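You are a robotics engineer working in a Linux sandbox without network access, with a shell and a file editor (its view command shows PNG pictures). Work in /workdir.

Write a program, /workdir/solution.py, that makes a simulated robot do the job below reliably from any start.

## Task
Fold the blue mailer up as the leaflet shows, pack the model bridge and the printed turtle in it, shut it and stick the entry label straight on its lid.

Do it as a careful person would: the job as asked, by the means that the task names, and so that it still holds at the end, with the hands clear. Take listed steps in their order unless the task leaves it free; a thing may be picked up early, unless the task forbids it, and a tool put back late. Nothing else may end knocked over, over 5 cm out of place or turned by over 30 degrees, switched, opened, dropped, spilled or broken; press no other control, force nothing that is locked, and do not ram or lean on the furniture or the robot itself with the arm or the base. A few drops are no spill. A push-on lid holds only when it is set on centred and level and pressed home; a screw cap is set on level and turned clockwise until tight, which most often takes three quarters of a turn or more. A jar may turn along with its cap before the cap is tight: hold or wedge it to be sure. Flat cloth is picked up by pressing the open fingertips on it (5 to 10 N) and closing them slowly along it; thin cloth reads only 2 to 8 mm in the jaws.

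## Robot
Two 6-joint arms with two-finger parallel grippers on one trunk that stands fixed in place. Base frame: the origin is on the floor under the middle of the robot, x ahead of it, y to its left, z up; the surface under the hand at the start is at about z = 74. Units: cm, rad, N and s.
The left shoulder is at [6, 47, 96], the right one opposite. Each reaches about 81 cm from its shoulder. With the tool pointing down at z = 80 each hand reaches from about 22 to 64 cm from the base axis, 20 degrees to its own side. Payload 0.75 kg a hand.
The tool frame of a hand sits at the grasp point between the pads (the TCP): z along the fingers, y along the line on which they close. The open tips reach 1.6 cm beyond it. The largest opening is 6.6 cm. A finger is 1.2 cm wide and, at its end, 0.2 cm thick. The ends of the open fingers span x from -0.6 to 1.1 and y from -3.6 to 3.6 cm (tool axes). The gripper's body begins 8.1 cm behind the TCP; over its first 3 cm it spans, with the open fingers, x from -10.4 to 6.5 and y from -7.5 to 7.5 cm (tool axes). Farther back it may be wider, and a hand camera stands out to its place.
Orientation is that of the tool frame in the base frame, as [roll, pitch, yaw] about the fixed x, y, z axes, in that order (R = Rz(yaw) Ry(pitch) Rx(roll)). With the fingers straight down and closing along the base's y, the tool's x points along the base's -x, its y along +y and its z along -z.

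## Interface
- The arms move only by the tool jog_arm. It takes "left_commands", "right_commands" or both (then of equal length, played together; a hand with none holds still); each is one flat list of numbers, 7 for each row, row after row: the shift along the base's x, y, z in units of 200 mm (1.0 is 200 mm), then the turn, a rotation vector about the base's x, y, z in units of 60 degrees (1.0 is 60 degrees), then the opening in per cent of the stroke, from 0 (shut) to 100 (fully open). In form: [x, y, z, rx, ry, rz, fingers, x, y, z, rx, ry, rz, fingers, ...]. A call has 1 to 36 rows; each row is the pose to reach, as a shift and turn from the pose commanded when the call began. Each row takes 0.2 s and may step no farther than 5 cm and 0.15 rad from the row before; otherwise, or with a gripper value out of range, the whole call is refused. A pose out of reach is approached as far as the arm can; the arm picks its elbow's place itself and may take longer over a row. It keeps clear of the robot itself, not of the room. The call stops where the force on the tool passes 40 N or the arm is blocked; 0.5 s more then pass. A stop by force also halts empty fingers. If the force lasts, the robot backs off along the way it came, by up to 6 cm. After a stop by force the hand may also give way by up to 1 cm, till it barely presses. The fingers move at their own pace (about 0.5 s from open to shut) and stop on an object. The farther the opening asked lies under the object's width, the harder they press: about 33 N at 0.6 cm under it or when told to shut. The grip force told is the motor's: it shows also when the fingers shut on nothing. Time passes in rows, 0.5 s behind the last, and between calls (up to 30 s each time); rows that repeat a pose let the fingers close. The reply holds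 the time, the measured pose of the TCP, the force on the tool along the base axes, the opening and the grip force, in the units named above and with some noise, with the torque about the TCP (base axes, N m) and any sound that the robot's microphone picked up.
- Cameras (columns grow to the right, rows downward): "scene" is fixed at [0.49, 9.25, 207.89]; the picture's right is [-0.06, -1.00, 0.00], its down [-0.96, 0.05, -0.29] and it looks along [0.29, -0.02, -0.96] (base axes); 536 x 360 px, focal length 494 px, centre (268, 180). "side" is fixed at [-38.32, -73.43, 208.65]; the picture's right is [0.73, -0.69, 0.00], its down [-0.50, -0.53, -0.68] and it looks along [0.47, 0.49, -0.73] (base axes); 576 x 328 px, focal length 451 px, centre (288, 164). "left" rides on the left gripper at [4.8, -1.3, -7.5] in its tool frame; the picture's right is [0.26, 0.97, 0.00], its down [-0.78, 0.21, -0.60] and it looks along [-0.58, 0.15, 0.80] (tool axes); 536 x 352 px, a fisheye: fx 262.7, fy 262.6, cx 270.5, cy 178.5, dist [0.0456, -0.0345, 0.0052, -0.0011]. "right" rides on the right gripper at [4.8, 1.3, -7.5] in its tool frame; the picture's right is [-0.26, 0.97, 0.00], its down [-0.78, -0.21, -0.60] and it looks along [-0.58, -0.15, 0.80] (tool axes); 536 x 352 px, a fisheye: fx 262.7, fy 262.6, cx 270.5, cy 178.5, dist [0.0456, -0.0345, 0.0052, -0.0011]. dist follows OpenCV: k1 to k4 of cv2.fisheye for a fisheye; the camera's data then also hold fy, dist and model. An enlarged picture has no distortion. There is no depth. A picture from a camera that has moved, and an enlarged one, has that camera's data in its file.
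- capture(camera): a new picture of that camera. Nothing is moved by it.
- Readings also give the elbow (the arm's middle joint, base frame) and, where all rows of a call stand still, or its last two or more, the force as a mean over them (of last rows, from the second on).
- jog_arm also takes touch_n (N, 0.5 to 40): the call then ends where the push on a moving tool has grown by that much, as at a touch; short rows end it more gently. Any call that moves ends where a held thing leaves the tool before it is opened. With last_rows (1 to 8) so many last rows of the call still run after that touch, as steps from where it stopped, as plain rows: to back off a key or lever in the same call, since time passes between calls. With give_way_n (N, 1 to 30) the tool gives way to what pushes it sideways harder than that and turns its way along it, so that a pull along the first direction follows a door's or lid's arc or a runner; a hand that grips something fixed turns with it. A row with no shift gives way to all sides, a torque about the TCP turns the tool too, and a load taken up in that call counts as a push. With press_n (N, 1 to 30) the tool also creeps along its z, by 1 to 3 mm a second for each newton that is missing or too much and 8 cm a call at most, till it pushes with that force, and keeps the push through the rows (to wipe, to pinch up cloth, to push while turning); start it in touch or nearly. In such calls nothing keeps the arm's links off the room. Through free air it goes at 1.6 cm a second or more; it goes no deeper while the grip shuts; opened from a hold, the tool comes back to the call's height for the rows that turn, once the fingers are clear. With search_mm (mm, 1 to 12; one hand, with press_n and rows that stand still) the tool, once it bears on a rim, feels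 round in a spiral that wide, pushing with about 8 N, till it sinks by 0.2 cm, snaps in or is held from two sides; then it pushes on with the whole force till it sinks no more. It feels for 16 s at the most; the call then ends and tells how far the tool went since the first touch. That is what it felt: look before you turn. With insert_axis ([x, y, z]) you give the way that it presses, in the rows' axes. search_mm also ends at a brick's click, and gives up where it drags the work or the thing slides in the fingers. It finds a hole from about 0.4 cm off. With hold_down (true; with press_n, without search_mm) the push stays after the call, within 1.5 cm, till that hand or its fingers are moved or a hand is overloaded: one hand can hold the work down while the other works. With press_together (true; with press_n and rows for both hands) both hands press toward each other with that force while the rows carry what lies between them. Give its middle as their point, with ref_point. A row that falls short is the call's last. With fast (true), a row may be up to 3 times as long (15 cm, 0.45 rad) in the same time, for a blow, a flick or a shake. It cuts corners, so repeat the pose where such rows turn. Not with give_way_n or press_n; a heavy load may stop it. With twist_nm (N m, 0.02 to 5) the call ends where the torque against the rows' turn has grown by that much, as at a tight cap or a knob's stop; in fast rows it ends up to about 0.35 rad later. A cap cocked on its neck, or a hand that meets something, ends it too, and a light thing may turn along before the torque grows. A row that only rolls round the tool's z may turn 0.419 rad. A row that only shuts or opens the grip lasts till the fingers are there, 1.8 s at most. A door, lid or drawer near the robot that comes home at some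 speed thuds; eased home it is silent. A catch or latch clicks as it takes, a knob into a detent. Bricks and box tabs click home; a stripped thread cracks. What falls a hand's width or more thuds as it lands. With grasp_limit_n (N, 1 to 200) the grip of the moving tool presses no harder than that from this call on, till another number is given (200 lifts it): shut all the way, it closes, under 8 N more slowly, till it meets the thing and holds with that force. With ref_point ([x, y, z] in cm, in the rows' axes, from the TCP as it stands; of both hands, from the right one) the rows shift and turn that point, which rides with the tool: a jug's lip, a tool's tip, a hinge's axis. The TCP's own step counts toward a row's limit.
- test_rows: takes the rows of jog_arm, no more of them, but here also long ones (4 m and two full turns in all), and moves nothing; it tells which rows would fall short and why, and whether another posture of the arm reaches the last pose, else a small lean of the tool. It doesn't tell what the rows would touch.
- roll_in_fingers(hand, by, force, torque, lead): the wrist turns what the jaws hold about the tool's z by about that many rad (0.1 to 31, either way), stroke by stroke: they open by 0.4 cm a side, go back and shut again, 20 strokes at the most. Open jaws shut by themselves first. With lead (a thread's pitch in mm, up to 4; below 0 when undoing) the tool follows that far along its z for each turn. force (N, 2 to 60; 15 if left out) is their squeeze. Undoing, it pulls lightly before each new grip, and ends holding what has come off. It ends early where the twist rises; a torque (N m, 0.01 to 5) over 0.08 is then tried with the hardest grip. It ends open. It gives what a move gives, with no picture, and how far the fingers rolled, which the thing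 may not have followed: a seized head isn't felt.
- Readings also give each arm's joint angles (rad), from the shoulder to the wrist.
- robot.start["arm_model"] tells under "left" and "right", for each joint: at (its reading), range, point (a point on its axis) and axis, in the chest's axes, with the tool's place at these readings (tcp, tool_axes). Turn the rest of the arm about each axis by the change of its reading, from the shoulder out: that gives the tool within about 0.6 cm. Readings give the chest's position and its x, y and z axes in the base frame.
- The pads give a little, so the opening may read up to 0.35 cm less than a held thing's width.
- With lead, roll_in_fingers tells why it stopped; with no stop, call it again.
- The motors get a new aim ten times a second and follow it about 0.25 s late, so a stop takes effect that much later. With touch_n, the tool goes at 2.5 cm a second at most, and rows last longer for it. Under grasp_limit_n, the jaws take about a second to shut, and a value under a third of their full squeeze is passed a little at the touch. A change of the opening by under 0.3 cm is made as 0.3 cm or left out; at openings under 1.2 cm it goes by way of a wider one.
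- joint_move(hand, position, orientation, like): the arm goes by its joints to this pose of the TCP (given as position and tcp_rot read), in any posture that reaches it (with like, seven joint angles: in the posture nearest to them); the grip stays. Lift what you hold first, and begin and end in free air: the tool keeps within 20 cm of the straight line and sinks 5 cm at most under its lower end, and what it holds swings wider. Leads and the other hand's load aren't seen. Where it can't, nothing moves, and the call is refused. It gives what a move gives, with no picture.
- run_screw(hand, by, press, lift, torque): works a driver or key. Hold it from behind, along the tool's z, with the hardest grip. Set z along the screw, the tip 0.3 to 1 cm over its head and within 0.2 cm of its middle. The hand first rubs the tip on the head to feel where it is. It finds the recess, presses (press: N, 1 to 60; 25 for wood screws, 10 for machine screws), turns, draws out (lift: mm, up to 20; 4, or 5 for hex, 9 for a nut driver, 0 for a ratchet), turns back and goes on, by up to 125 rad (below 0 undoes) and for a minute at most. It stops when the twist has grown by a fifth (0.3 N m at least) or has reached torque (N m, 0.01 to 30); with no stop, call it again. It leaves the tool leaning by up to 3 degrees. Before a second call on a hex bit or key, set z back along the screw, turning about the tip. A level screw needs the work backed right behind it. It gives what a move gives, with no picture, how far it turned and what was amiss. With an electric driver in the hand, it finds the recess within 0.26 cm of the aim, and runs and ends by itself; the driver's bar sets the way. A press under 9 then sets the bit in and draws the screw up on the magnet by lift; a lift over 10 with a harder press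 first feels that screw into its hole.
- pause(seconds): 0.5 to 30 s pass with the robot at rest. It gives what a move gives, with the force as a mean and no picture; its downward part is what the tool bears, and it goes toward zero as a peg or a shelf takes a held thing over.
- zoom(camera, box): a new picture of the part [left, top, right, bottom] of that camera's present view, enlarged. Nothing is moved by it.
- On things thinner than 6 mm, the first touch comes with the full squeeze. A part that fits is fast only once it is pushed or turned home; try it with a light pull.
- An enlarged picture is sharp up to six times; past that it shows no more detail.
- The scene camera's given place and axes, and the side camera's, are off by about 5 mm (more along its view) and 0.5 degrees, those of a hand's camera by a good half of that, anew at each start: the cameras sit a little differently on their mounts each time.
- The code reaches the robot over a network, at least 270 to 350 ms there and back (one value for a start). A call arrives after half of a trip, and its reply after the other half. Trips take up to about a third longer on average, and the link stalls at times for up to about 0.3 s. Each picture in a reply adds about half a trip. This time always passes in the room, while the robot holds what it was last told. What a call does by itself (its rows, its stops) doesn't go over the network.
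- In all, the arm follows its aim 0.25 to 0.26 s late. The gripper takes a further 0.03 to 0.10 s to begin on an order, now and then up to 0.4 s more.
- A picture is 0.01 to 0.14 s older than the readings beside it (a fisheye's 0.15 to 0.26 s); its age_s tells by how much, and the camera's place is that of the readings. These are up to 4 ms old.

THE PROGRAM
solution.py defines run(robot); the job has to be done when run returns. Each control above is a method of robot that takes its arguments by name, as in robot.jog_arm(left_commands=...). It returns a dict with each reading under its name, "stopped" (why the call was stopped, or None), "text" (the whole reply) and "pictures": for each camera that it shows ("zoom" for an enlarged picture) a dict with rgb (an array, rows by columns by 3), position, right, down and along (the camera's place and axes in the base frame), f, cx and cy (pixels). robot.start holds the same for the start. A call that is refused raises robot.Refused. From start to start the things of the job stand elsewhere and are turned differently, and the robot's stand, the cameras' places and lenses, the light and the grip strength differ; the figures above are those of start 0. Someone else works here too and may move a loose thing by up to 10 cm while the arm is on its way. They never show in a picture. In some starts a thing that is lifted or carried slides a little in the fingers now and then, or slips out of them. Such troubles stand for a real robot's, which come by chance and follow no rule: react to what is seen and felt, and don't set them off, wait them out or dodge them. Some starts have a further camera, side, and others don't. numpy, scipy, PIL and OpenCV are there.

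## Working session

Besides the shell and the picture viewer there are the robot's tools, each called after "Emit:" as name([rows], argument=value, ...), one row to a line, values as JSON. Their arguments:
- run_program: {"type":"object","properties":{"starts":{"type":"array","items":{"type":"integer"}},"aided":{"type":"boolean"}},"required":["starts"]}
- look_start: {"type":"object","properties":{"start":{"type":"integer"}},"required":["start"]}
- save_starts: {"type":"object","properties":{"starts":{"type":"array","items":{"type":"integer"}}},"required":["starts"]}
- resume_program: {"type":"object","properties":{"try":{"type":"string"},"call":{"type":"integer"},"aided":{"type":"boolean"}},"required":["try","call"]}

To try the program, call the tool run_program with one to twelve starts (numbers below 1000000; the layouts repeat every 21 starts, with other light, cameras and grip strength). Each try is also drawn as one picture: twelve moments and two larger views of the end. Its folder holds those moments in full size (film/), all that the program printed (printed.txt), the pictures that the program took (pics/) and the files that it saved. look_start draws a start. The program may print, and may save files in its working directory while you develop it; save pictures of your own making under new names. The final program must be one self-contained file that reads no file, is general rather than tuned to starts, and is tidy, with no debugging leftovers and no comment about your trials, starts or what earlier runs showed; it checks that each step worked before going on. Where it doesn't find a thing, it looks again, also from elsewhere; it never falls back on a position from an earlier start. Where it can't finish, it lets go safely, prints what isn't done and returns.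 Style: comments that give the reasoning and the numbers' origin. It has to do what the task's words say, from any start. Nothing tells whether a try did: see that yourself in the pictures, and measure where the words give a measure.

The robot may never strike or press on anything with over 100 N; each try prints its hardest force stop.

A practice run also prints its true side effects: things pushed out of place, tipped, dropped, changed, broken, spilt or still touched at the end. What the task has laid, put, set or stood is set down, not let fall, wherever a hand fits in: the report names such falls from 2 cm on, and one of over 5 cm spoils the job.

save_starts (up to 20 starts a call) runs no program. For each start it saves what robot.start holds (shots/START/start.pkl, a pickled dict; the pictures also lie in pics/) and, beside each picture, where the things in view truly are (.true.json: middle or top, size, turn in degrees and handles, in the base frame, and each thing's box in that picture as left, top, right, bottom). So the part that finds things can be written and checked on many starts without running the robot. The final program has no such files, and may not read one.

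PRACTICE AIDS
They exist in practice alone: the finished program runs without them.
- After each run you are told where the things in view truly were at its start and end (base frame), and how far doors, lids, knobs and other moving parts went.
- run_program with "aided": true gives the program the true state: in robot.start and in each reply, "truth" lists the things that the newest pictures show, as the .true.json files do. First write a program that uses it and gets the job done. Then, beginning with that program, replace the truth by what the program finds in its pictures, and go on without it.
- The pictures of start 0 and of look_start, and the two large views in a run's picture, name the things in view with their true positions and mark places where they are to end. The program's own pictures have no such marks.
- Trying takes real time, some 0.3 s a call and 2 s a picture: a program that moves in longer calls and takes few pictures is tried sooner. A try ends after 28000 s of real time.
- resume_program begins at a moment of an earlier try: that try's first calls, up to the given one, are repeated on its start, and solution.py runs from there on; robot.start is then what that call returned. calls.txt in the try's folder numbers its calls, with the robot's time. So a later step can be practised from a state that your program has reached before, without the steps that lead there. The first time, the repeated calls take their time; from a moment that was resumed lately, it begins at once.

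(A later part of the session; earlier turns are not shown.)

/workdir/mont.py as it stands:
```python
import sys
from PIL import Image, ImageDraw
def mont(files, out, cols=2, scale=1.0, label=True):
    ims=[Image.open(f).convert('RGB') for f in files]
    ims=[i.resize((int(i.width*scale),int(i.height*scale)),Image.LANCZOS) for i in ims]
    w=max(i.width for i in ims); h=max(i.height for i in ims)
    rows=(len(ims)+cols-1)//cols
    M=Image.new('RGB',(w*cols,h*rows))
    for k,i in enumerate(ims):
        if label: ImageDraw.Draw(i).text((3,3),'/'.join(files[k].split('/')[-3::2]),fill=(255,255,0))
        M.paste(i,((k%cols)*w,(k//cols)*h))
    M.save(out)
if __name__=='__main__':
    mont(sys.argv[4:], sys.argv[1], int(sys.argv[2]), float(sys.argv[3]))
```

```bash
cd /workdir; head -40 runs/003_start0/printed.txt | cut -c1-300 | grep -v "^\['blue"; ls runs/003_start0/pics/*.png runs/003_start0/film; P=runs/003_start0/pics; python3 mont.py /tmp/a.png 3 1.0 $(ls $P/*zoom.png | tail -6)
```

```text
left cmd [ 30  45 105] got [30.74, 44.89, 105.08] roterr [-0.4 -0.4  0.1] F [4.5, -0.3, 1.9] None [] 0.9 1.7
clock: 1.7
left_position: [30.74, 44.89, 105.08]
left_tcp_rot: [-3.135, 0.007, -3.14]
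left_wrist_force: [4.5, -0.3, 1.9]
left_torque: [0.04, -0.17, 0.02]
left_finger_gap: 6.6
left_grasp_force: 0.1
left_joint angles: [0.08, -0.37, 0.0, 1.976, 0.005, 1.529, 0.082]
left_elbow: [0.7, 47.4, 126.1]
right_position: [28.64, -3.71, 106.46]
right_tcp_rot: [-3.126, -0.007, -3.138]
right_wrist_force: [-3.2, -7.1, -4.1]
right_torque: [0.14, -0.06, -0.03]
right_finger_gap: 6.6
right_grasp_force: 0.1
right_joint angles: [1.089, 0.524, 0.0, 0.796, 0.0, 1.84, 1.084]
right_elbow: [15.3, -29.09, 119.02]
left joints allow a turn about the tool's z of: [3.142, -2.967]
chest position: [0.01, -0.0, 95.99]
chest axes: [[1.0, 0.0, 0.0], [0.0, 1.0, 0.0], [0.0, 0.0, 1.0]]
right cmd [ 30 -40 105] got [29.97, -39.98, 105.39] roterr [0.6 0.5 0. ] F [4.6, 2.1, 2.5] None [] 1.7 5.2
zoom 0.5204198360443115
zoom 0.43483519554138184
zoom 0.4136998653411865
zoom 0.4106152057647705
zoom 0.40810489654541016
zoom 0.41414308547973633
left cmd [ 25  -5 100] got [25.03, -4.42, 99.47] roterr [ 0.8  0.5 -0. ] F [-3.6, 3.9, 1.5] None [] 2.0 12.6
[[-0.    1.    0.  ]
 [ 0.17  0.   -0.98]
 [-0.98 -0.   -0.17]] [1.031, 0.297, 0.0, 1.99, 2.253, 0.71, -2.496]
left cmd [ 25  -5 100] got [25.02, -4.59, 99.58] roterr [ 0.2  0.5 -0.3] F [-2.4, 3.0, 2.0] None [] 0.9 15.4
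[[-0.    1.    0.  ]
runs/003_start0/pics/000_left.png
runs/003_start0/pics/000_right.png
runs/003_start0/pics/000_scene.png
runs/003_start0/pics/000_side.png
runs/003_start0/pics/004_zoom.png
runs/003_start0/pics/005_zoom.png
runs/003_start0/pics/006_zoom.png
runs/003_start0/pics/007_zoom.png
runs/003_start0/pics/008_zoom.png
runs/003_start0/pics/009_zoom.png
runs/003_start0/pics/012_zoom.png
runs/003_start0/pics/013_zoom.png
runs/003_start0/pics/015_zoom.png
runs/003_start0/pics/016_zoom.png
runs/003_start0/pics/019_zoom.png
runs/003_start0/pics/020_zoom.png
runs/003_start0/pics/021_left.png

runs/003_start0/film:
00_0s.png
01_0s.png
02_5s.png
03_5s.png
04_5s.png
05_13s.png
06_13s.png
07_20s.png
08_20s.png
09_20s.png
10_22s.png
11_22s.png
```

View /tmp/a.png

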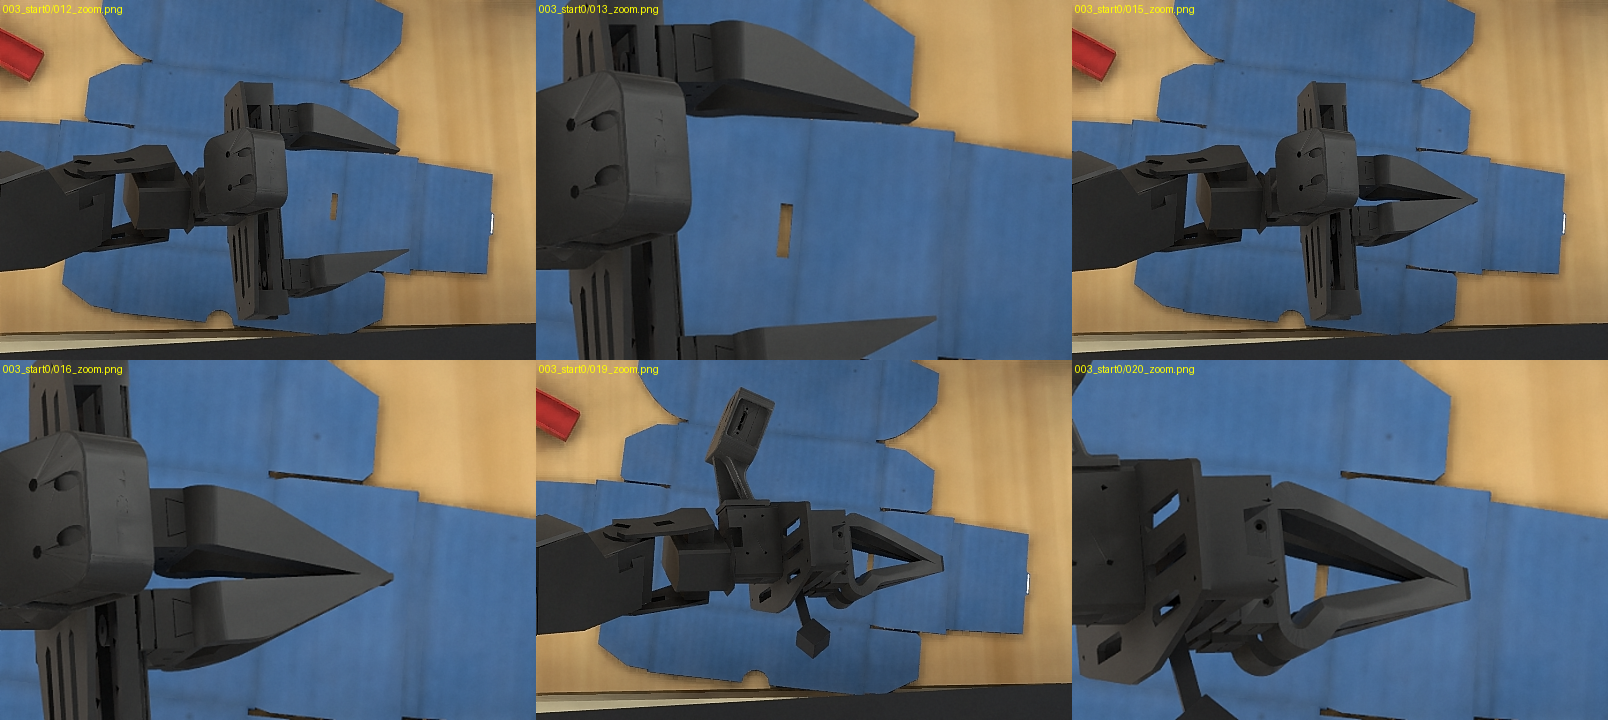

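View /workdir/runs/003_start0/film.png

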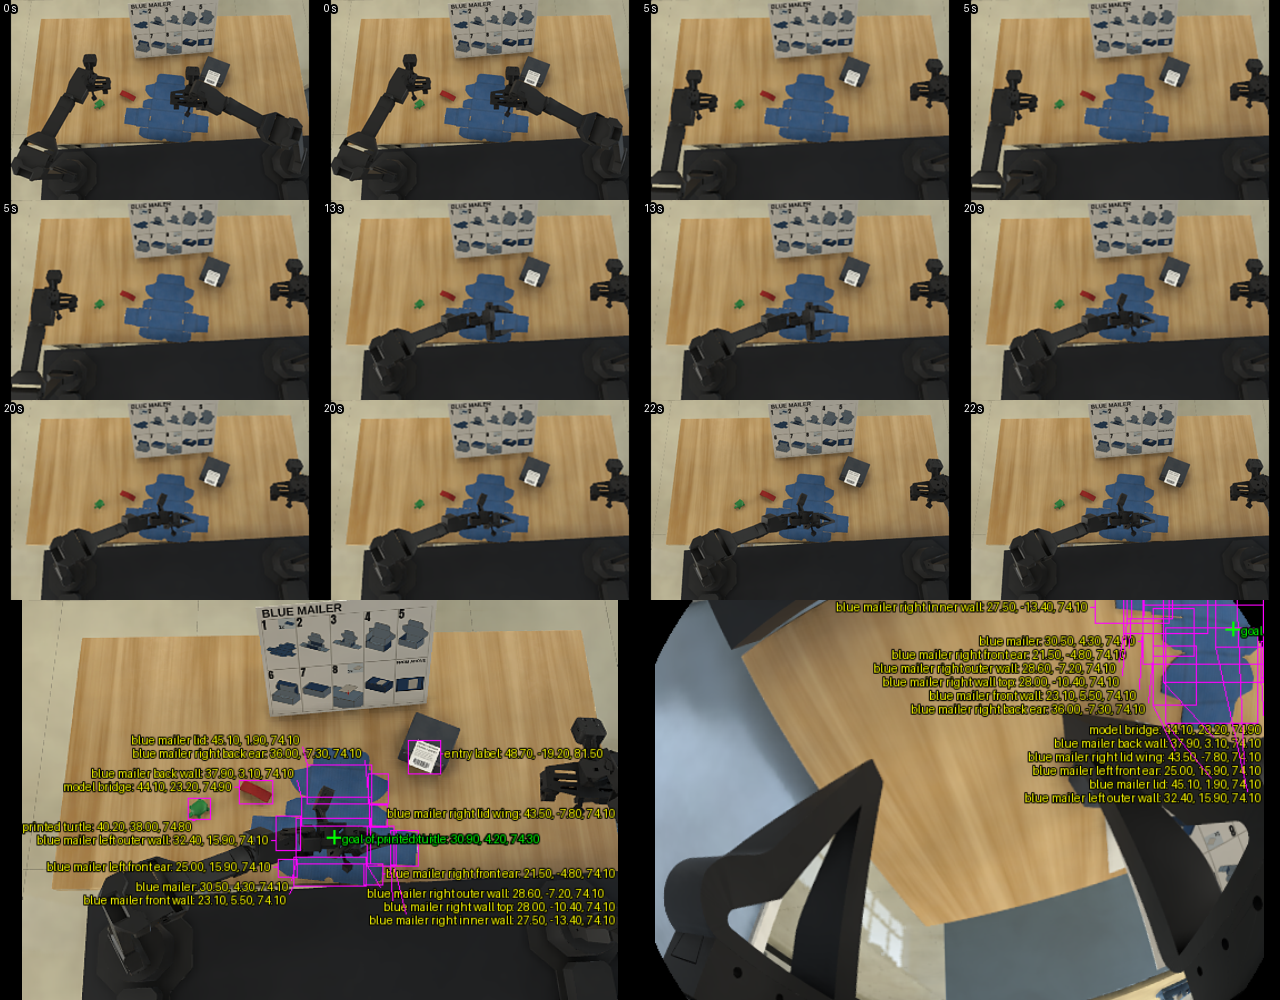

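```bash
cd /workdir; cat > dev/util.py <<'EOF'
import json, numpy as np, cv2, glob, pickle
from PIL import Image
def load(png):
    d=json.load(open(png.replace('.png','.json')))
    d={k:(np.array(v,float) if isinstance(v,list) else v) for k,v in d.items()}
    d['rgb']=np.array(Image.open(png).convert('RGB')); return d
def proj(c,P):
    d=np.asarray(P,float)-c['position']; x=d@c['right']; y=d@c['down']; z=d@c['along']
    if c.get('model')=='fisheye':
        r=np.hypot(x,y); th=np.arctan2(r,z); k=c['dist']; td=th*(1+k[0]*th**2+k[1]*th**4+k[2]*th**6+k[3]*th**8); s=td/np.maximum(r,1e-9)
        return np.stack([c['cx']+c['f']*x*s,c['cy']+c['fy']*y*s],-1)
    return np.stack([c['cx']+c['f']*x/z,c['cy']+c['f']*y/z],-1)
def truth(s):
    T={}
    for f in glob.glob(f'/workdir/shots/{s}/pics/*.true.json'):
        d=json.load(open(f))
        if isinstance(d,dict): d=d.get('things',d)
        for t in d: T[t['name']]=t
    return T
EOF
cat > /tmp/t.py <<'EOF'
import sys; sys.path.insert(0,'/workdir/dev')
from util import *
from collections import defaultdict
acc=defaultdict(list)
for s in range(20):
    T=truth(s); m=T['blue mailer']; c=np.array(m['centre']); a=np.radians(m['yaw'])
    if 'blue mailer left inner wall' in T and 'blue mailer right inner wall' in T:
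        d=np.array(T['blue mailer right inner wall']['handles'][0])-T['blue mailer left inner wall']['handles'][0]; a=np.arctan2(d[1],d[0])
    R=np.array([[np.cos(a),np.sin(a),0],[-np.sin(a),np.cos(a),0],[0,0,1]])
    for f in glob.glob(f'/workdir/shots/{s}/pics/*.true.json'):
      for n,t in T.items():
        if 'pivot' in t: acc[n].append(np.r_[R@(np.array(t['centre'])-c),R@(np.array(t['pivot'])-c),R@np.array(t['axis']),R@(np.array(t.get('handles',[c])[0])-c),t['shut_open']])
np.set_printoptions(suppress=True,linewidth=200)
for n,v in sorted(acc.items()): print(n[12:].ljust(18),len(v)//4,np.round(np.mean(v,0),2))
c=load('/workdir/runs/003_start0/pics/004_zoom.png')
a=np.radians(-99.6); S=36
xs=np.arange(-22,22,1/S); ys=np.arange(28,-12,-1/S)
X,Y=np.meshgrid(xs,ys)
P=np.stack([30.5+X*np.cos(a)-Y*np.sin(a),4.3+X*np.sin(a)+Y*np.cos(a),74.3+0*X],-1)
uv=proj(c,P).astype(np.float32)-0.5
im=cv2.remap(c['rgb'],uv[...,0],uv[...,1],cv2.INTER_CUBIC)
Image.fromarray(im).save('/tmp/a.png'); print(c['rgb'].shape)
EOF
python3 /tmp/t.py
```

```text
back wall          13 [-0.02  7.52  0.   -0.    4.64  0.    1.    0.    0.    0.    0.    0.   90.    0.  ]
front wall         13 [ 0.   -7.48  0.    0.01 -4.65  0.   -1.   -0.    0.    0.    0.    0.   90.    0.  ]
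left back ear      13 [-10.5    7.33   0.    -8.48   7.57   0.    -0.     1.     0.   -11.94   6.96   0.    90.     0.  ]
left front ear     14 [-10.47  -7.36   0.    -8.46  -7.59   0.    -0.     1.     0.   -11.92  -6.99   0.    90.     0.  ]
left inner wall    19 [-17.96  -0.02   0.   -15.2   -0.02   0.    -0.     1.     0.   -20.    -0.01   0.    90.     0.  ]
left lid wing      8 [ -9.77  14.78   0.    -7.73  14.66   0.    -0.     1.     0.   -11.71  15.68   0.    90.     0.  ]
left outer wall    16 [-11.69  -0.01   0.    -8.83  -0.01   0.    -0.     1.     0.     0.     0.     0.    90.     0.  ]
left wall top      17 [-14.88  -0.01   0.   -14.53  -0.01   0.    -0.     1.     0.     0.     0.     0.    90.     0.  ]
lid                8 [-0.   14.84  0.    0.02 10.35  0.    1.   -0.    0.    0.    0.    0.   90.    0.  ]
right back ear     17 [10.49  7.34  0.    8.49  7.58  0.    0.   -1.    0.   11.93  6.97  0.   90.    0.  ]
right front ear    14 [10.51 -7.34  0.    8.51 -7.56  0.    0.   -1.    0.   11.97 -6.96  0.   90.    0.  ]
right inner wall   14 [17.99  0.    0.   15.21  0.01  0.    0.   -1.    0.   20.04  0.    0.   90.    0.  ]
right lid wing     11 [ 9.78 14.8   0.    7.73 14.68  0.    0.   -1.    0.   11.73 15.7   0.   90.    0.  ]
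right outer wall   17 [11.69  0.01  0.    8.85  0.    0.    0.   -1.    0.    0.    0.    0.   90.    0.  ]
right wall top     17 [14.89  0.03  0.   14.54  0.02  0.    0.   -1.    0.    0.    0.    0.   90.    0.  ]
tuck flap          6 [ 0.04 21.81  0.    0.03 19.29  0.    1.   -0.    0.    0.06 23.52  0.   90.    0.  ]
(360, 536, 3)
```

View /tmp/a.png

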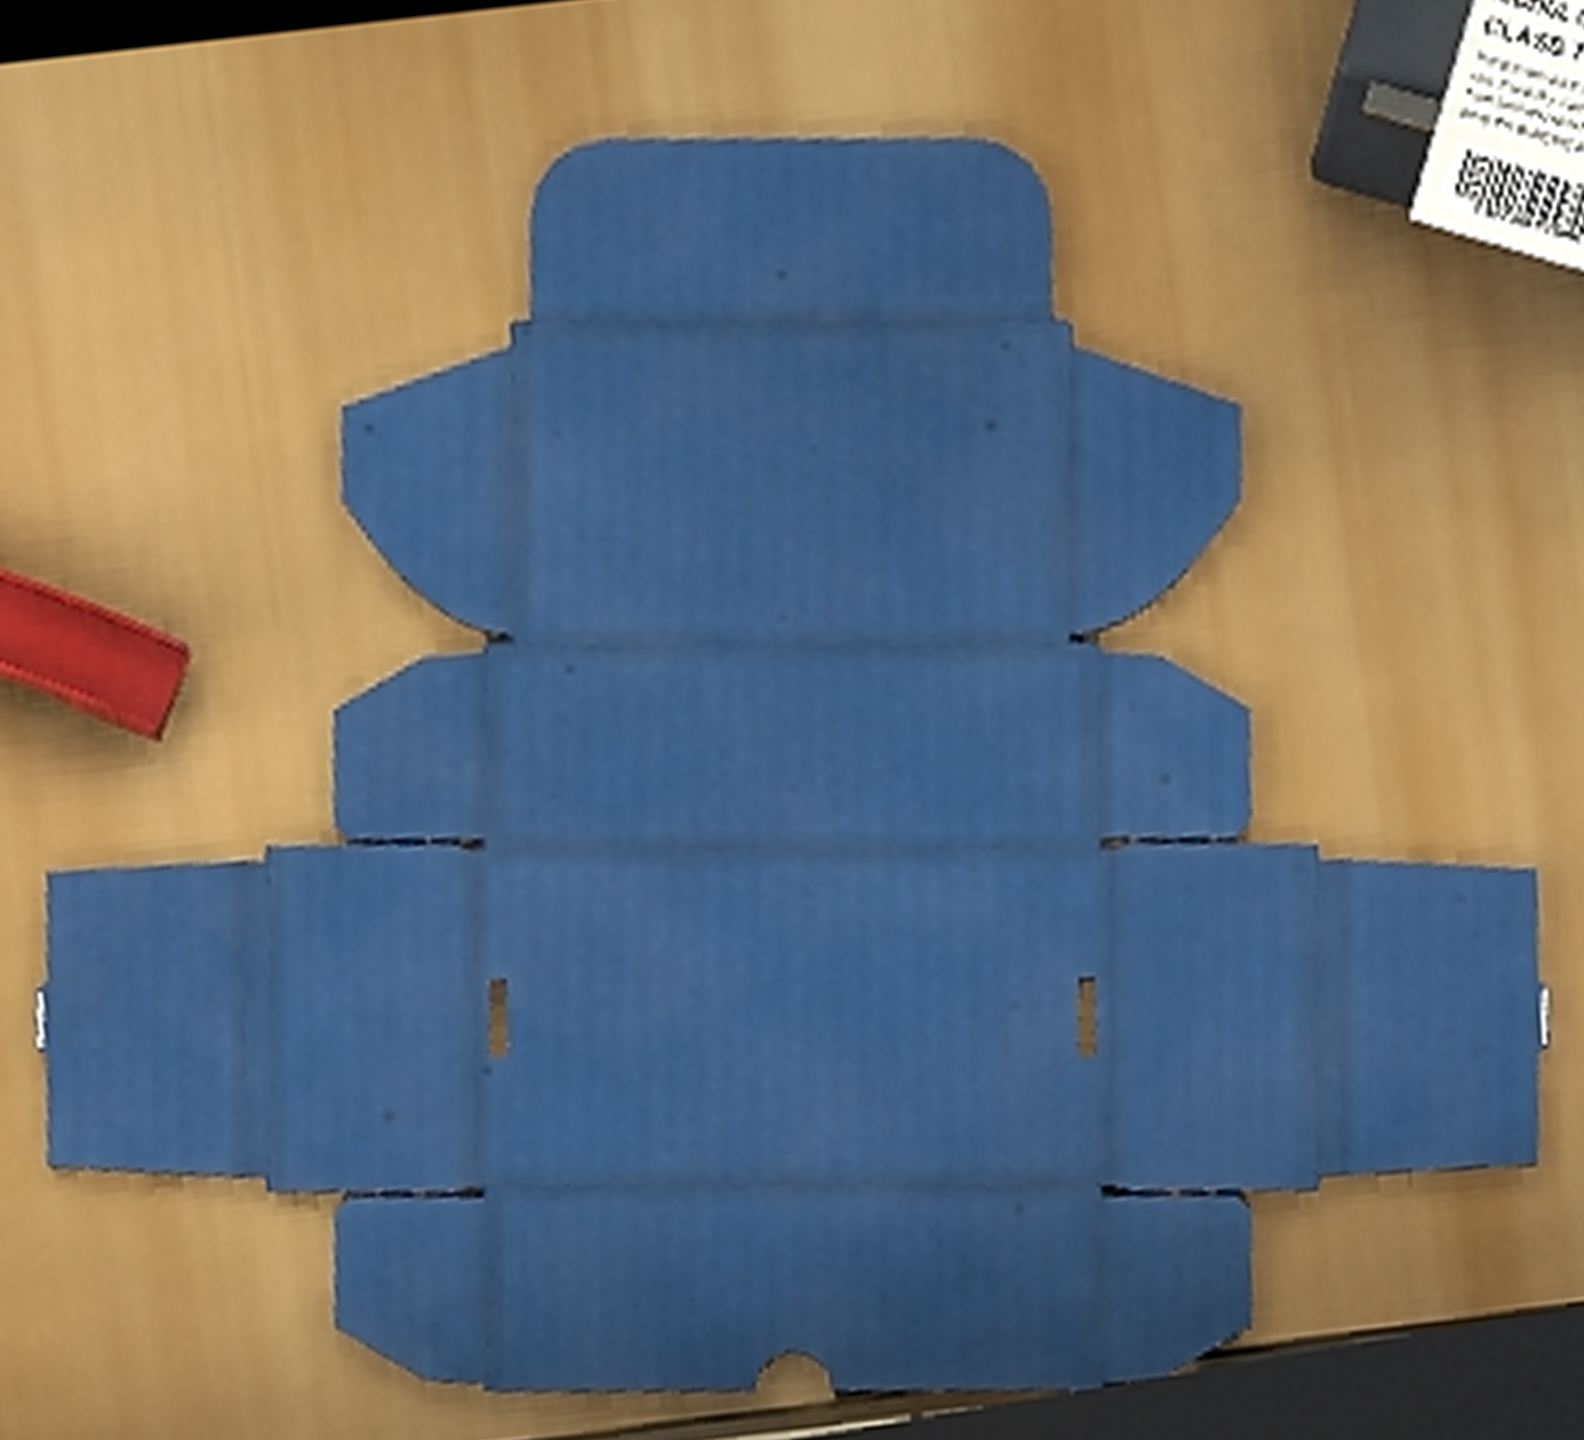

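```bash
cd /workdir
cat > dev/lib0.py <<'EOF'
import numpy as np, time, cv2
from PIL import Image
from scipy.spatial.transform import Rotation as Rot
np.set_printoptions(suppress=True,precision=2,linewidth=200)
H=('left','right'); TIP=np.array([0.25,0,1.6])
def unit(v): v=np.array(v,float); return v/np.linalg.norm(v)
def rz(a): return Rot.from_euler('z',a,degrees=True).as_matrix()
def aim(az,tilt,roll=0):
    """fingers point to azimuth az, tilt from straight down; roll 0: hand camera below/behind, dummy on top/ahead, jaws close horizontally"""
    return rz(az)@Rot.from_euler('y',-tilt,degrees=True).as_matrix()@np.diag([-1.,1,-1])@rz(roll)
def proj(c,P):
    d=np.asarray(P,float)-c['position']; x=d@c['right']; y=d@c['down']; z=d@c['along']
    if c.get('model')=='fisheye':
        r=np.hypot(x,y); th=np.arctan2(r,z); k=c['dist']; td=th*(1+k[0]*th**2+k[1]*th**4+k[2]*th**6+k[3]*th**8); s=td/np.maximum(r,1e-9)
        return np.stack([c['cx']+c['f']*x*s,c['cy']+c['fy']*y*s],-1)
    return np.stack([c['cx']+c['f']*x/z,c['cy']+c['f']*y/z],-1)
class A:
    def __init__(s,robot):
        s.r=robot; st=s.last=robot.start
        s.p={h:np.array(st[h+'_position']) for h in H}
        s.R={h:Rot.from_euler('xyz',st[h+'_tcp_rot']).as_matrix() for h in H}
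        s.g={h:min(100,max(0,st[h+'_finger_gap']/6.6*100)) for h in H}
        s.cams=dict(st['pictures']); s.n=0; s.T={}
        for c in('scene','side'):
            if c not in s.cams: s.cams[c]=robot.capture(camera=c)['pictures'][c]
        s.truth(False); s.frame()
    def truth(s,show=True,cams=('scene',)):
        seen={}
        for c in cams:
            for t in s.r.capture(camera=c).get('truth',[]): s.T[t['name']]=t; seen[t['name']]=t
        m=s.T['blue mailer']
        if show: print('   T',m['centre'],m['yaw'],m['tilt'],' '.join(''.join(w[0] for w in n.split()[2:])+'=%.0f'%t['now'] for n,t in sorted(seen.items()) if 'now' in t))
    def frame(s):
        m=s.T['blue mailer']; s.o=np.array(m['centre'][:2]+[74.0]); s.M=rz(m['yaw'])
    def W(s,p): return s.o+s.M@np.array(p,float)
    def tip(s,h):
        R=Rot.from_euler('xyz',s.last[h+'_tcp_rot']).as_matrix()
        return s.M.T@(np.array(s.last[h+'_position'])+R@TIP-s.o)
    def cmd(s,h): return s.M.T@(s.p[h]+s.R[h]@TIP-s.o)
    def path(s,h,pts,step):
        out=[]; R0=s.R[h]; t0=s.p[h]+R0@TIP; g=s.g[h]
        for q in pts:
            if np.isscalar(q[0]): q=(q,)
            t1=s.W(q[0]); R1=s.M@q[1] if len(q)>1 and q[1] is not None else R0
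            if len(q)>2: g=q[2]
            w=Rot.from_matrix(R1@R0.T).as_rotvec()
            n=int(max(1,np.ceil(np.linalg.norm(t1-t0)/step),np.ceil(np.linalg.norm(w)/0.13)))
            for k in range(1,n+1):
                R=Rot.from_rotvec(w*k/n).as_matrix()@R0
                out.append((t0+(t1-t0)*k/n-R@TIP,R,g))
            t0,R0=t1,R1
        return out
    def go(s,left=None,right=None,step=3,quiet=False,**kw):
        P={h:s.path(h,p,step) for h,p in(('left',left),('right',right)) if p is not None}
        n=max(map(len,P.values()))
        for h in P: P[h]+=[P[h][-1]]*(n-len(P[h]))
        for i in range(0,n,36):
            args={}
            for h in P:
                rows=[]
                for p,R,g in P[h][i:i+36]: rows+=list((p-s.p[h])/20)+list(Rot.from_matrix(R@s.R[h].T).as_rotvec()/(np.pi/3))+[g]
                args[h+'_commands']=[float(x) for x in rows]; s.p[h],s.R[h],s.g[h]=p,R,g
            r=s.last=s.r.jog_arm(**args,**kw)
            ex=[l for l in r['text'].split('\n') if not l.startswith(('left_','right_','chest','clock','left joints','right joints'))]
            if ex or r['stopped']: print('   !!',r['stopped'],ex)
        if not quiet:
            for h in P: print(h[0],'cmd',s.cmd(h),'tip',s.tip(h),'F',np.round(s.M.T@r[h+'_wrist_force'],1),'gap',r[h+'_finger_gap'],' '.join(''.join(w[0] for w in t['name'].split()[2:])+'=%.0f'%t['now'] for t in r.get('truth',[]) if abs(t.get('now',0))>1))
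        return r
    def look(s,p=(0,0,3),size=30,cams=('side',)):
        for cn in cams:
            if cn in H: im=s.r.capture(camera=cn)['pictures'][cn]['rgb']
            else:
                c=s.cams[cn]; P=s.W(p); u,v=proj(c,P); hw=size/2*c['f']/((P-c['position'])@c['along'])
                im=s.r.zoom(camera=cn,box=[int(u-hw),int(v-hw*.67),int(u+hw),int(v+hw*.67)])['pictures']['zoom']['rgb']
            Image.fromarray(im).save('v%02d_%s.png'%(s.n,cn)); s.n+=1
EOF
cat > dev/e.py <<'EOF'
def run(robot):
    a=A(robot)
    a.go(left=[((-3,0,15),aim(20,35,0),0)],right=[((24,2,20),aim(180,50,90),0)])
    a.go(left=[(-3,0,2)],right=[(23,2,2)])
    for z in (1.2,0.8,0.4,0,-0.4,-0.8,-1.2):
        a.go(left=[(-3,0,z)],right=[(23,2,z)])
    a.go(right=[(23,2,-0.5)])
    a.look((20,2,1),14,('side','scene','right'))
    for u in (22,21,20.5,20,19.5,19,18.5):
        a.go(right=[(u,2,-0.5)])
    a.truth()
    a.look((20,2,1),14,('side','scene','right'))
    for u,z in ((18.5,0.5),(18.5,1.5),(18,2.5),(17,3)):
        a.go(right=[(u,2,z)],step=0.5); a.truth()
    a.look((18,2,1),20,('side','scene','right'))
EOF
cat dev/lib0.py dev/e.py > solution.py
```

```text
(no output)
```

Emit:
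run_program(starts=[19], aided=true)

```text
start 19: the program ran to its end; ended at 36 s after 36 calls; force stops 2, the hardest at 41 N; side effects: cp box is still touched; picture: runs/004_start19/film.png
truly, at the start (base frame, cm): blue mailer middle [36.9, 4.8, 74.1], turned -91.0 degrees; model bridge middle [38.9, 35.0, 74.9], turned 71.0 degrees; blue mailer inside top [37.3, 4.8, 74.3], turned -91.0 degrees; printed turtle middle [52.4, 36.6, 74.8], turned 14.0 degrees; entry label middle [50.8, -24.1, 81.5], turned -113.0 degrees; blue mailer right outer wall middle [36.7, -6.9, 74.1], turned to -0.0 degrees (shut 90.0, open 0.0); blue mailer right wall top middle [36.6, -10.1, 74.1], turned to -0.0 degrees (shut 90.0, open 0.0); blue mailer right front ear middle [29.3, -5.5, 74.1], turned to -0.0 degrees (shut 90.0, open 0.0); blue mailer right inner wall middle [36.5, -13.2, 74.1], turned to -0.0 degrees (shut 90.0, open 0.0); blue mailer right back ear middle [44.0, -5.8, 74.1], turned to 0.0 degrees (shut 90.0, open 0.0); blue mailer front wall middle [29.4, 5.0, 74.1], turned to 0.0 degrees (shut 90.0, open 0.0); blue mailer back wall middle [44.4, 4.7, 74.1], turned to -0.0 degrees (shut 90.0, open 0.0); blue mailer left inner wall middle [37.2, 22.8, 74.1], turned to -0.0 degrees (shut 90.0, open 0.0); blue mailer right lid wing middle [51.5, -5.2, 74.1], turned to 0.0 degrees (shut 90.0, open 0.0); blue mailer left wall top middle [37.2, 19.7, 74.1], turned to -0.0 degrees (shut 90.0, open 0.0); blue mailer left outer wall middle [37.1, 16.5, 74.1], turned to -0.0 degrees (shut 90.0, open 0.0)
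truly, at the end (base frame, cm): blue mailer middle [37.1, 4.5, 74.1], turned -91.0 degrees; model bridge middle [38.9, 35.0, 74.9], turned 71.0 degrees; blue mailer inside top [37.5, 4.5, 74.3], turned -91.0 degrees; printed turtle middle [52.4, 36.6, 74.8], turned 14.0 degrees; entry label middle [51.3, -23.7, 81.5], turned -114.0 degrees; blue mailer right inner wall middle [36.8, -13.5, 74.2], turned to -0.0 degrees (shut 90.0, open 0.0); blue mailer right wall top middle [36.8, -10.4, 74.2], turned to -0.0 degrees (shut 90.0, open 0.0); blue mailer front wall middle [29.7, 4.7, 74.2], turned to 0.0 degrees (shut 90.0, open 0.0); blue mailer left outer wall middle [37.4, 16.2, 74.2], turned to 0.0 degrees (shut 90.0, open 0.0); blue mailer back wall middle [44.6, 4.4, 74.1], turned to -0.0 degrees (shut 90.0, open 0.0); blue mailer right outer wall middle [36.9, -7.2, 74.2], turned to 0.0 degrees (shut 90.0, open 0.0); blue mailer left front ear middle [30.0, 15.1, 74.2], turned to 0.0 degrees (shut 90.0, open 0.0); blue mailer left back ear middle [44.7, 14.9, 74.2], turned to 0.0 degrees (shut 90.0, open 0.0); blue mailer left wall top middle [37.4, 19.4, 74.2], turned to -0.0 degrees (shut 90.0, open 0.0); blue mailer right back ear middle [44.3, -6.1, 74.2], turned to 0.0 degrees (shut 90.0, open 0.0); blue mailer right front ear middle [29.6, -5.8, 74.2], turned to 0.0 degrees (shut 90.0, open 0.0)
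truly, parts that move: blue mailer right outer wall turns from 90 (shut) to 0 (open) degrees: -0 at the start, -0 to -0 on the way, 0 at the end; blue mailer right wall top turns from 90 (shut) to 0 (open) degrees: -0 at the start, -0 to -0 on the way, -0 at the end; blue mailer right front ear turns from 90 (shut) to 0 (open) degrees: -0 at the start, -0 to -0 on the way, 0 at the end; blue mailer right inner wall turns from 90 (shut) to 0 (open) degrees: -0 at the start, -0 to -0 on the way, -0 at the end; blue mailer right back ear turns from 90 (shut) to 0 (open) degrees: 0 at the start, 0 to 0 on the way, 0 at the end; blue mailer front wall turns from 90 (shut) to 0 (open) degrees: 0 at the start, 0 to 0 on the way, 0 at the end; blue mailer back wall turns from 90 (shut) to 0 (open) degrees: -0 at the start, -0 to -0 on the way, -0 at the end; blue mailer left inner wall turns from 90 (shut) to 0 (open) degrees: -0 at the start, -0 to -0 on the way, -0 at the end
l cmd [-3.   0.  -1.2] tip [-2.71  0.06  0.54] F [-4.  -3.9 10.2] gap 0.0 
r cmd [23.   2.  -1.2] tip [23.48  1.82  0.89] F [  8.8 -14.7  21.5] gap 0.0 
   !! None ['stops so far: 1, the hardest at 41 N']
r cmd [23.   2.  -0.5] tip [23.45  1.79  0.93] F [ 1.5 -7.5  4.8] gap 0.0 
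   !! None ['stops so far: 1, the hardest at 41 N']
r cmd [22.   2.  -0.5] tip [23.47  1.81  0.9 ] F [ 15.1 -10.6  16.5] gap 0.0 
   !! stopped in row 1 (right hand): the force on the tool passed its limit at 41 N (the readings are from after the stop); the commanded pose is now the measured one ['stops so far: 2, the hardest at 41 N', 'stopped in row 1 (right hand): the force on the tool passed its limit at 41 N (the readings are from after the stop); the commanded pose is now the measured one']
r cmd [21.   2.  -0.5] tip [23.16  2.05  0.92] F [ 0.6 -3.9  4.6] gap 0.0 
   !! None ['stops so far: 2, the hardest at 41 N']
r cmd [20.5  2.  -0.5] tip [23.17  2.04  0.92] F [ 5.7 -4.7  5.8] gap 0.0 
   !! None ['stops so far: 2, the hardest at 41 N']
r cmd [20.   2.  -0.5] tip [23.15  2.06  0.91] F [11.3 -9.4 11.6] gap 0.0 
   !! None ['stops so far: 2, the hardest at 41 N']
r cmd [19.5  2.  -0.5] tip [23.06  2.18  0.91] F [ 16.5 -15.9  15.1] gap 0.0 
   !! None ['stops so far: 2, the hardest at 41 N']
r cmd [19.   2.  -0.5] tip [22.43  2.43  1.02] F [ 12.2 -16.4  13.2] gap 0.0 
   !! None ['stops so far: 2, the hardest at 41 N']
r cmd [18.5  2.  -0.5] tip [22.39  2.52  0.96] F [ 16.5 -24.2  16.7] gap 0.0 
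   T [37.1, 4.5, 74.2] -91.0 0 bw=0 fw=0 lbe=0 lfe=0 liw=-0 low=0 lwt=-0 rbe=0 riw=-0 row=0 rwt=-0
   !! None ['stops so far: 2, the hardest at 41 N']
r cmd [18.5  2.   0.5] tip [21.2   1.9   1.29] F [ 0.1 -1.6 -2.2] gap 0.0 
   T [37.1, 4.5, 74.1] -91.0 0 bw=0 fw=0 lbe=0 lfe=0 low=0 lwt=-0 rbe=0 rfe=0 riw=-0 row=0 rwt=-0
   !! None ['stops so far: 2, the hardest at 41 N']
r cmd [18.5  2.   1.5] tip [20.85  1.84  2.27] F [-0.5  1.7 -4.4] gap 0.0 
   T [37.1, 4.5, 74.1] -91.0 0 bw=-0 fw=0 lbe=0 lfe=0 low=0 lwt=-0 rbe=0 rfe=0 riw=-0 row=0 rwt=-0
   !! None ['stops so far: 2, the hardest at 41 N']
r cmd [18.   2.   2.5] tip [20.49  1.74  3.04] F [-0.2 -0.1 -4.2] gap 0.0 
   T [37.1, 4.5, 74.1] -91.0 0 bw=-0 fw=0 lbe=0 lfe=0 low=0 lwt=-0 rbe=0 rfe=0 riw=-0 row=0 rwt=-0
   !! None ['stops so far: 2, the hardest at 41 N']
r cmd [17.  2.  3.] tip [19.54  1.61  3.44] F [ 0.2 -1.  -3.7] gap 0.0 
   T [37.1, 4.5, 74.1] -91.0 0 bw=-0 fw=0 lbe=0 lfe=0 low=0 lwt=-0 rbe=0 rfe=0 riw=-0 row=0 rwt=-0
```

```bash
cd /workdir; cat > last.sh <<'EOF'
#!/bin/bash
# last.sh cols scale : montage of the v*.png of the newest run
D=$(ls -d /workdir/runs/* | tail -1); echo $D
F=$(find $D -name 'v*.png' | sort); [ -n "$F" ] && python3 /workdir/mont.py /tmp/a.png ${1:-3} ${2:-1} $F
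EOF
chmod +x last.sh; ./last.sh 3 0.9; D=$(ls -d runs/* | tail -1); ls $D; head -22 $D/printed.txt
```

```text
/workdir/runs/004_start19
calls.txt
film
film.png
pics
printed.txt
solution.py
v00_side.png
v01_scene.png
v02_right.png
v03_side.png
v04_scene.png
v05_right.png
v06_side.png
v07_scene.png
v08_right.png
l cmd [-3.  0. 15.] tip [-2.99 -0.23 15.13] F [ 0.4 -0.3  2.1] gap 0.0 
r cmd [24.  2. 20.] tip [23.97  2.13 20.69] F [-1.   1.   2.2] gap 0.0 
l cmd [-3.  0.  2.] tip [-2.94 -0.13  2.29] F [-0.6  0.1  2.5] gap 0.0 
r cmd [23.  2.  2.] tip [23.33  1.62  2.59] F [ 2.  -3.5  3.1] gap 0.0 
l cmd [-3.   0.   1.2] tip [-2.98 -0.15  1.49] F [-0.6  0.3  1.2] gap 0.0 
r cmd [23.   2.   1.2] tip [23.3   1.56  1.78] F [ 2.6 -3.6  3.7] gap 0.0 
l cmd [-3.   0.   0.8] tip [-3.03 -0.2   1.07] F [-0.4 -0.1  2.8] gap 0.0 
r cmd [23.   2.   0.8] tip [23.26  1.63  1.48] F [  5.7 -11.4   9.4] gap 0.0 
l cmd [-3.   0.   0.4] tip [-3.06 -0.21  0.59] F [-0.2 -0.1  2.8] gap 0.0 
r cmd [23.   2.   0.4] tip [23.36  1.7   1.29] F [  8.4 -15.5  14.3] gap 0.0 
l cmd [-3.  0.  0.] tip [-3.   -0.19  0.52] F [-3.6 -1.9  7.1] gap 0.0 
r cmd [23.  2.  0.] tip [23.43  1.77  1.01] F [ 11.  -20.   19.6] gap 0.0 
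   !! stopped in row 1 (right hand): the force on the tool passed its limit at 41 N (the readings are from after the stop); the commanded pose is now the measured one ['stops so far: 1, the hardest at 41 N', 'stopped in row 1 (right hand): the force on the tool passed its limit at 41 N (the readings are from after the stop); the commanded pose is now the measured one']
l cmd [-3.   0.  -0.4] tip [-2.86 -0.12  0.54] F [-3.7 -2.3  5.8] gap 0.0 
r cmd [23.   2.  -0.4] tip [23.37  1.76  1.07] F [ 0.5 -3.7  1.7] gap 0.0 
   !! None ['stops so far: 1, the hardest at 41 N']
l cmd [-3.   0.  -0.8] tip [-2.75 -0.03  0.56] F [-1.1 -1.1  2.1] gap 0.0 
r cmd [23.   2.  -0.8] tip [23.45  1.78  0.93] F [ 6.2 -8.9 10.5] gap 0.0 
   !! None ['stops so far: 1, the hardest at 41 N']
l cmd [-3.   0.  -1.2] tip [-2.71  0.06  0.54] F [-4.  -3.9 10.2] gap 0.0 
r cmd [23.   2.  -1.2] tip [23.48  1.82  0.89] F [  8.8 -14.7  21.5] gap 0.0 
   !! None ['stops so far: 1, the hardest at 41 N']
```

View /tmp/a.png

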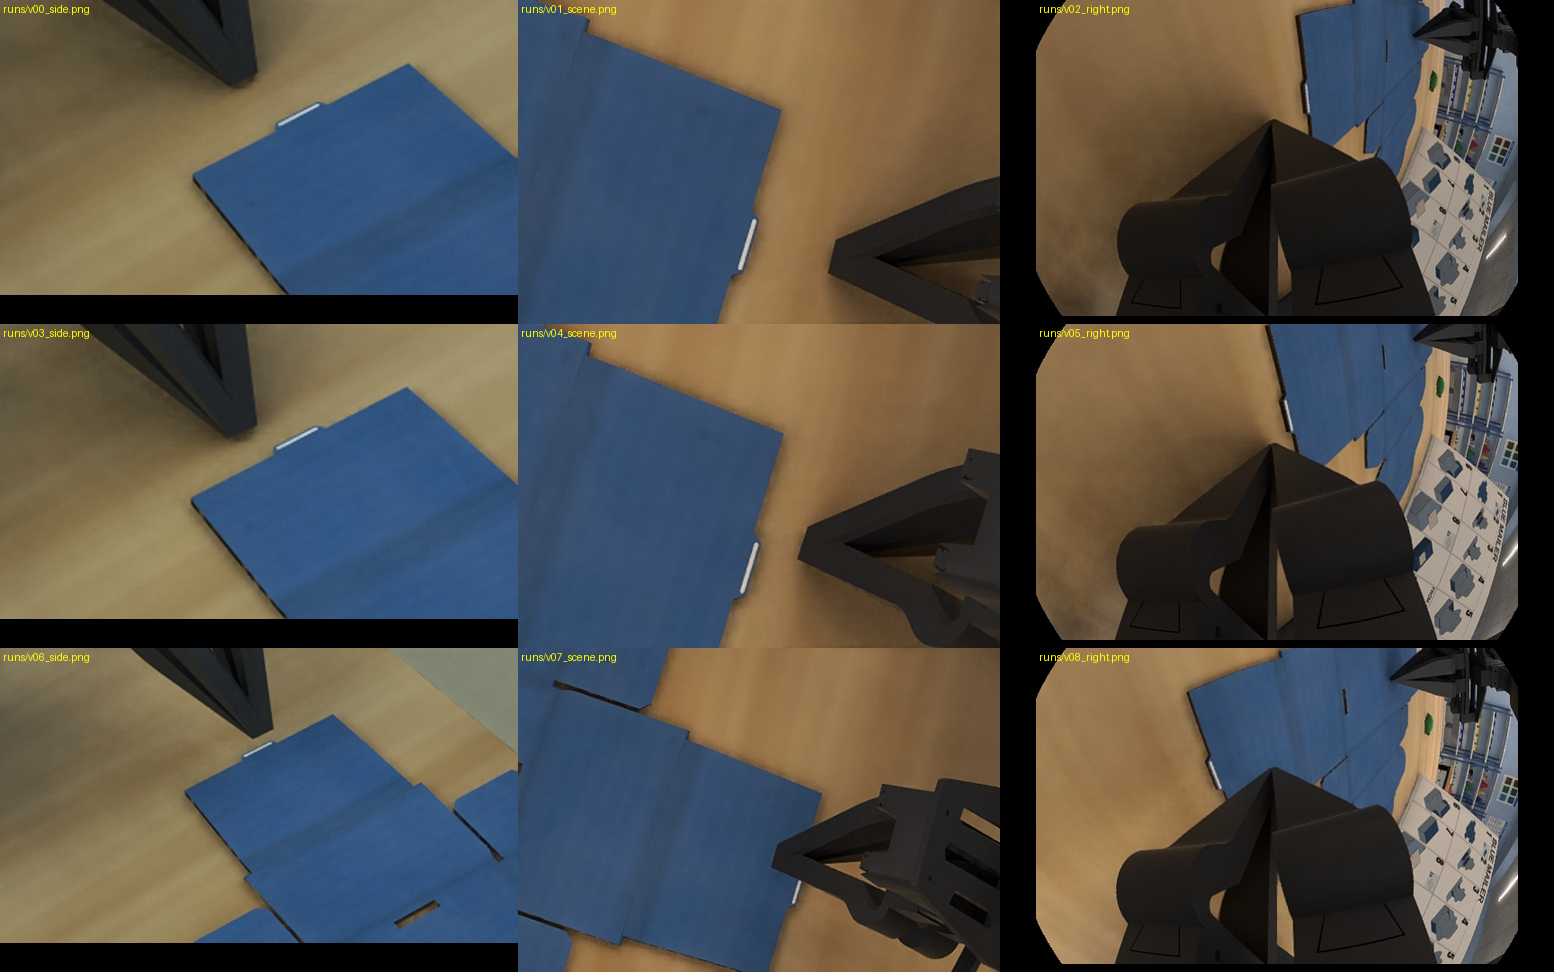

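```bash
cd /workdir; cat > /tmp/t.py <<'EOF'
import sys; sys.path.insert(0,'/workdir/dev')
from util import *
outs=[]
for f,p,R,ax in (('015',[25.02,-4.59,99.58],[[0,1,0],[.174,0,-.985],[-.985,0,-.174]],1),('019',[25.15,-4.74,99.37],[[-1,0,0],[0,.174,-.985],[0,-.985,-.174]],0)):
    c=load(f'/workdir/runs/003_start0/pics/{f}_zoom.png'); R=np.array(R); S=30
    zs=np.arange(-23,3,1/S); ys=np.arange(-12,10,1/S); Z,Y=np.meshgrid(zs,ys)
    P=np.array(p)+Z[...,None]*R[:,2]+Y[...,None]*R[:,ax]
    uv=proj(c,P).astype(np.float32)-.5
    im=cv2.remap(c['rgb'],uv[...,0],uv[...,1],cv2.INTER_CUBIC); im=(255*(im/255)**.6).astype(np.uint8)
    for z in range(-22,3,2):
        cv2.putText(im,str(z),((z+23)*S-8,12),0,.4,(255,255,0))
        for y in range(-10,10,2): cv2.circle(im,((z+23)*S,(y+12)*S),1,(255,0,0),2); cv2.putText(im,str(y),(2,(y+12)*S),0,.4,(255,255,0))
    outs.append(im)
Image.fromarray(np.hstack(outs)).save('/tmp/a.png')
EOF
python3 /tmp/t.py
```

```text
(no output)
```

View /tmp/a.png

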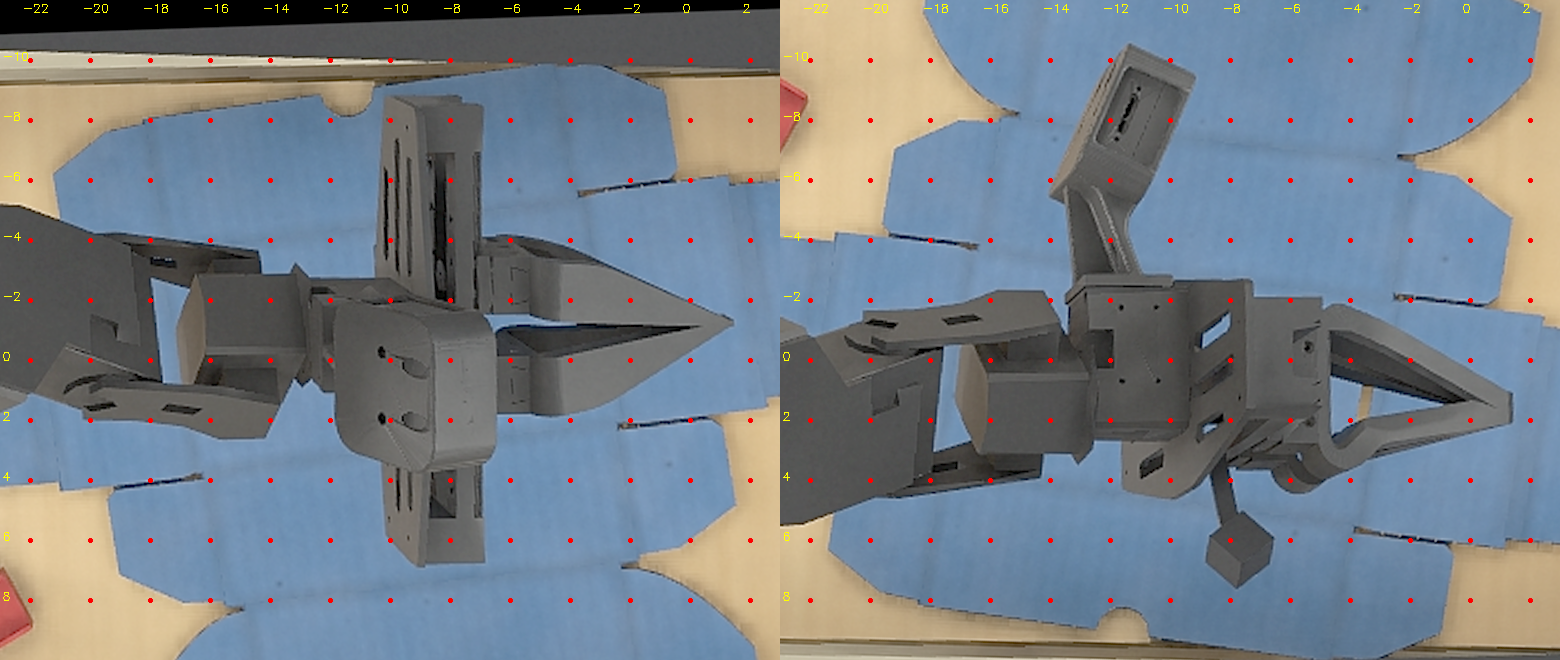

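```bash
cd /workdir
python3 - <<'EOF'
import re
s=open('/workdir/dev/lib0.py').read()
s=s.replace("'left joints','right joints'))]","'left joints','right joints','stops so'))]")
s=s.replace("if ex or r['stopped']: print('   !!',r['stopped'],ex)","""if ex: print('   !!',ex)
            if r['stopped']:
                for h in H: s.p[h]=np.array(r[h+'_position']); s.R[h]=Rot.from_euler('xyz',r[h+'_tcp_rot']).as_matrix()
                break""")
open('/workdir/dev/lib0.py','w').write(s)
EOF
cat > dev/e.py <<'EOF'
def run(robot):
    a=A(robot)
    a.go(right=[((3,0,15),aim(160,35,0),0)],left=[((-23,2,20),aim(0,42,90),0)])
    a.go(right=[(3,0,2)],left=[(-22.5,2.5,2)])
    for z in (1.2,0.6,0.3,0,-0.3):
        a.go(right=[(3,0,z)],left=[(-22.5,2.5,z)])
    a.go(right=[(3,0,-0.8)])
    for u in (22,21,20.5,20,19.5,19,18.5):
        a.go(left=[(-u,2.5,-0.3)])
    a.truth()
    a.look((-20,2,1),14,('side','scene','left'))
    for u,z in ((18.5,0.5),(18.5,1.5),(18,2.5),(17,3)):
        a.go(left=[(-u,2.5,z)],step=0.5); a.truth()
    a.look((-18,2,1),20,('side','scene','left'))
EOF
cat dev/lib0.py dev/e.py > solution.py
```

```text
(no output)
```

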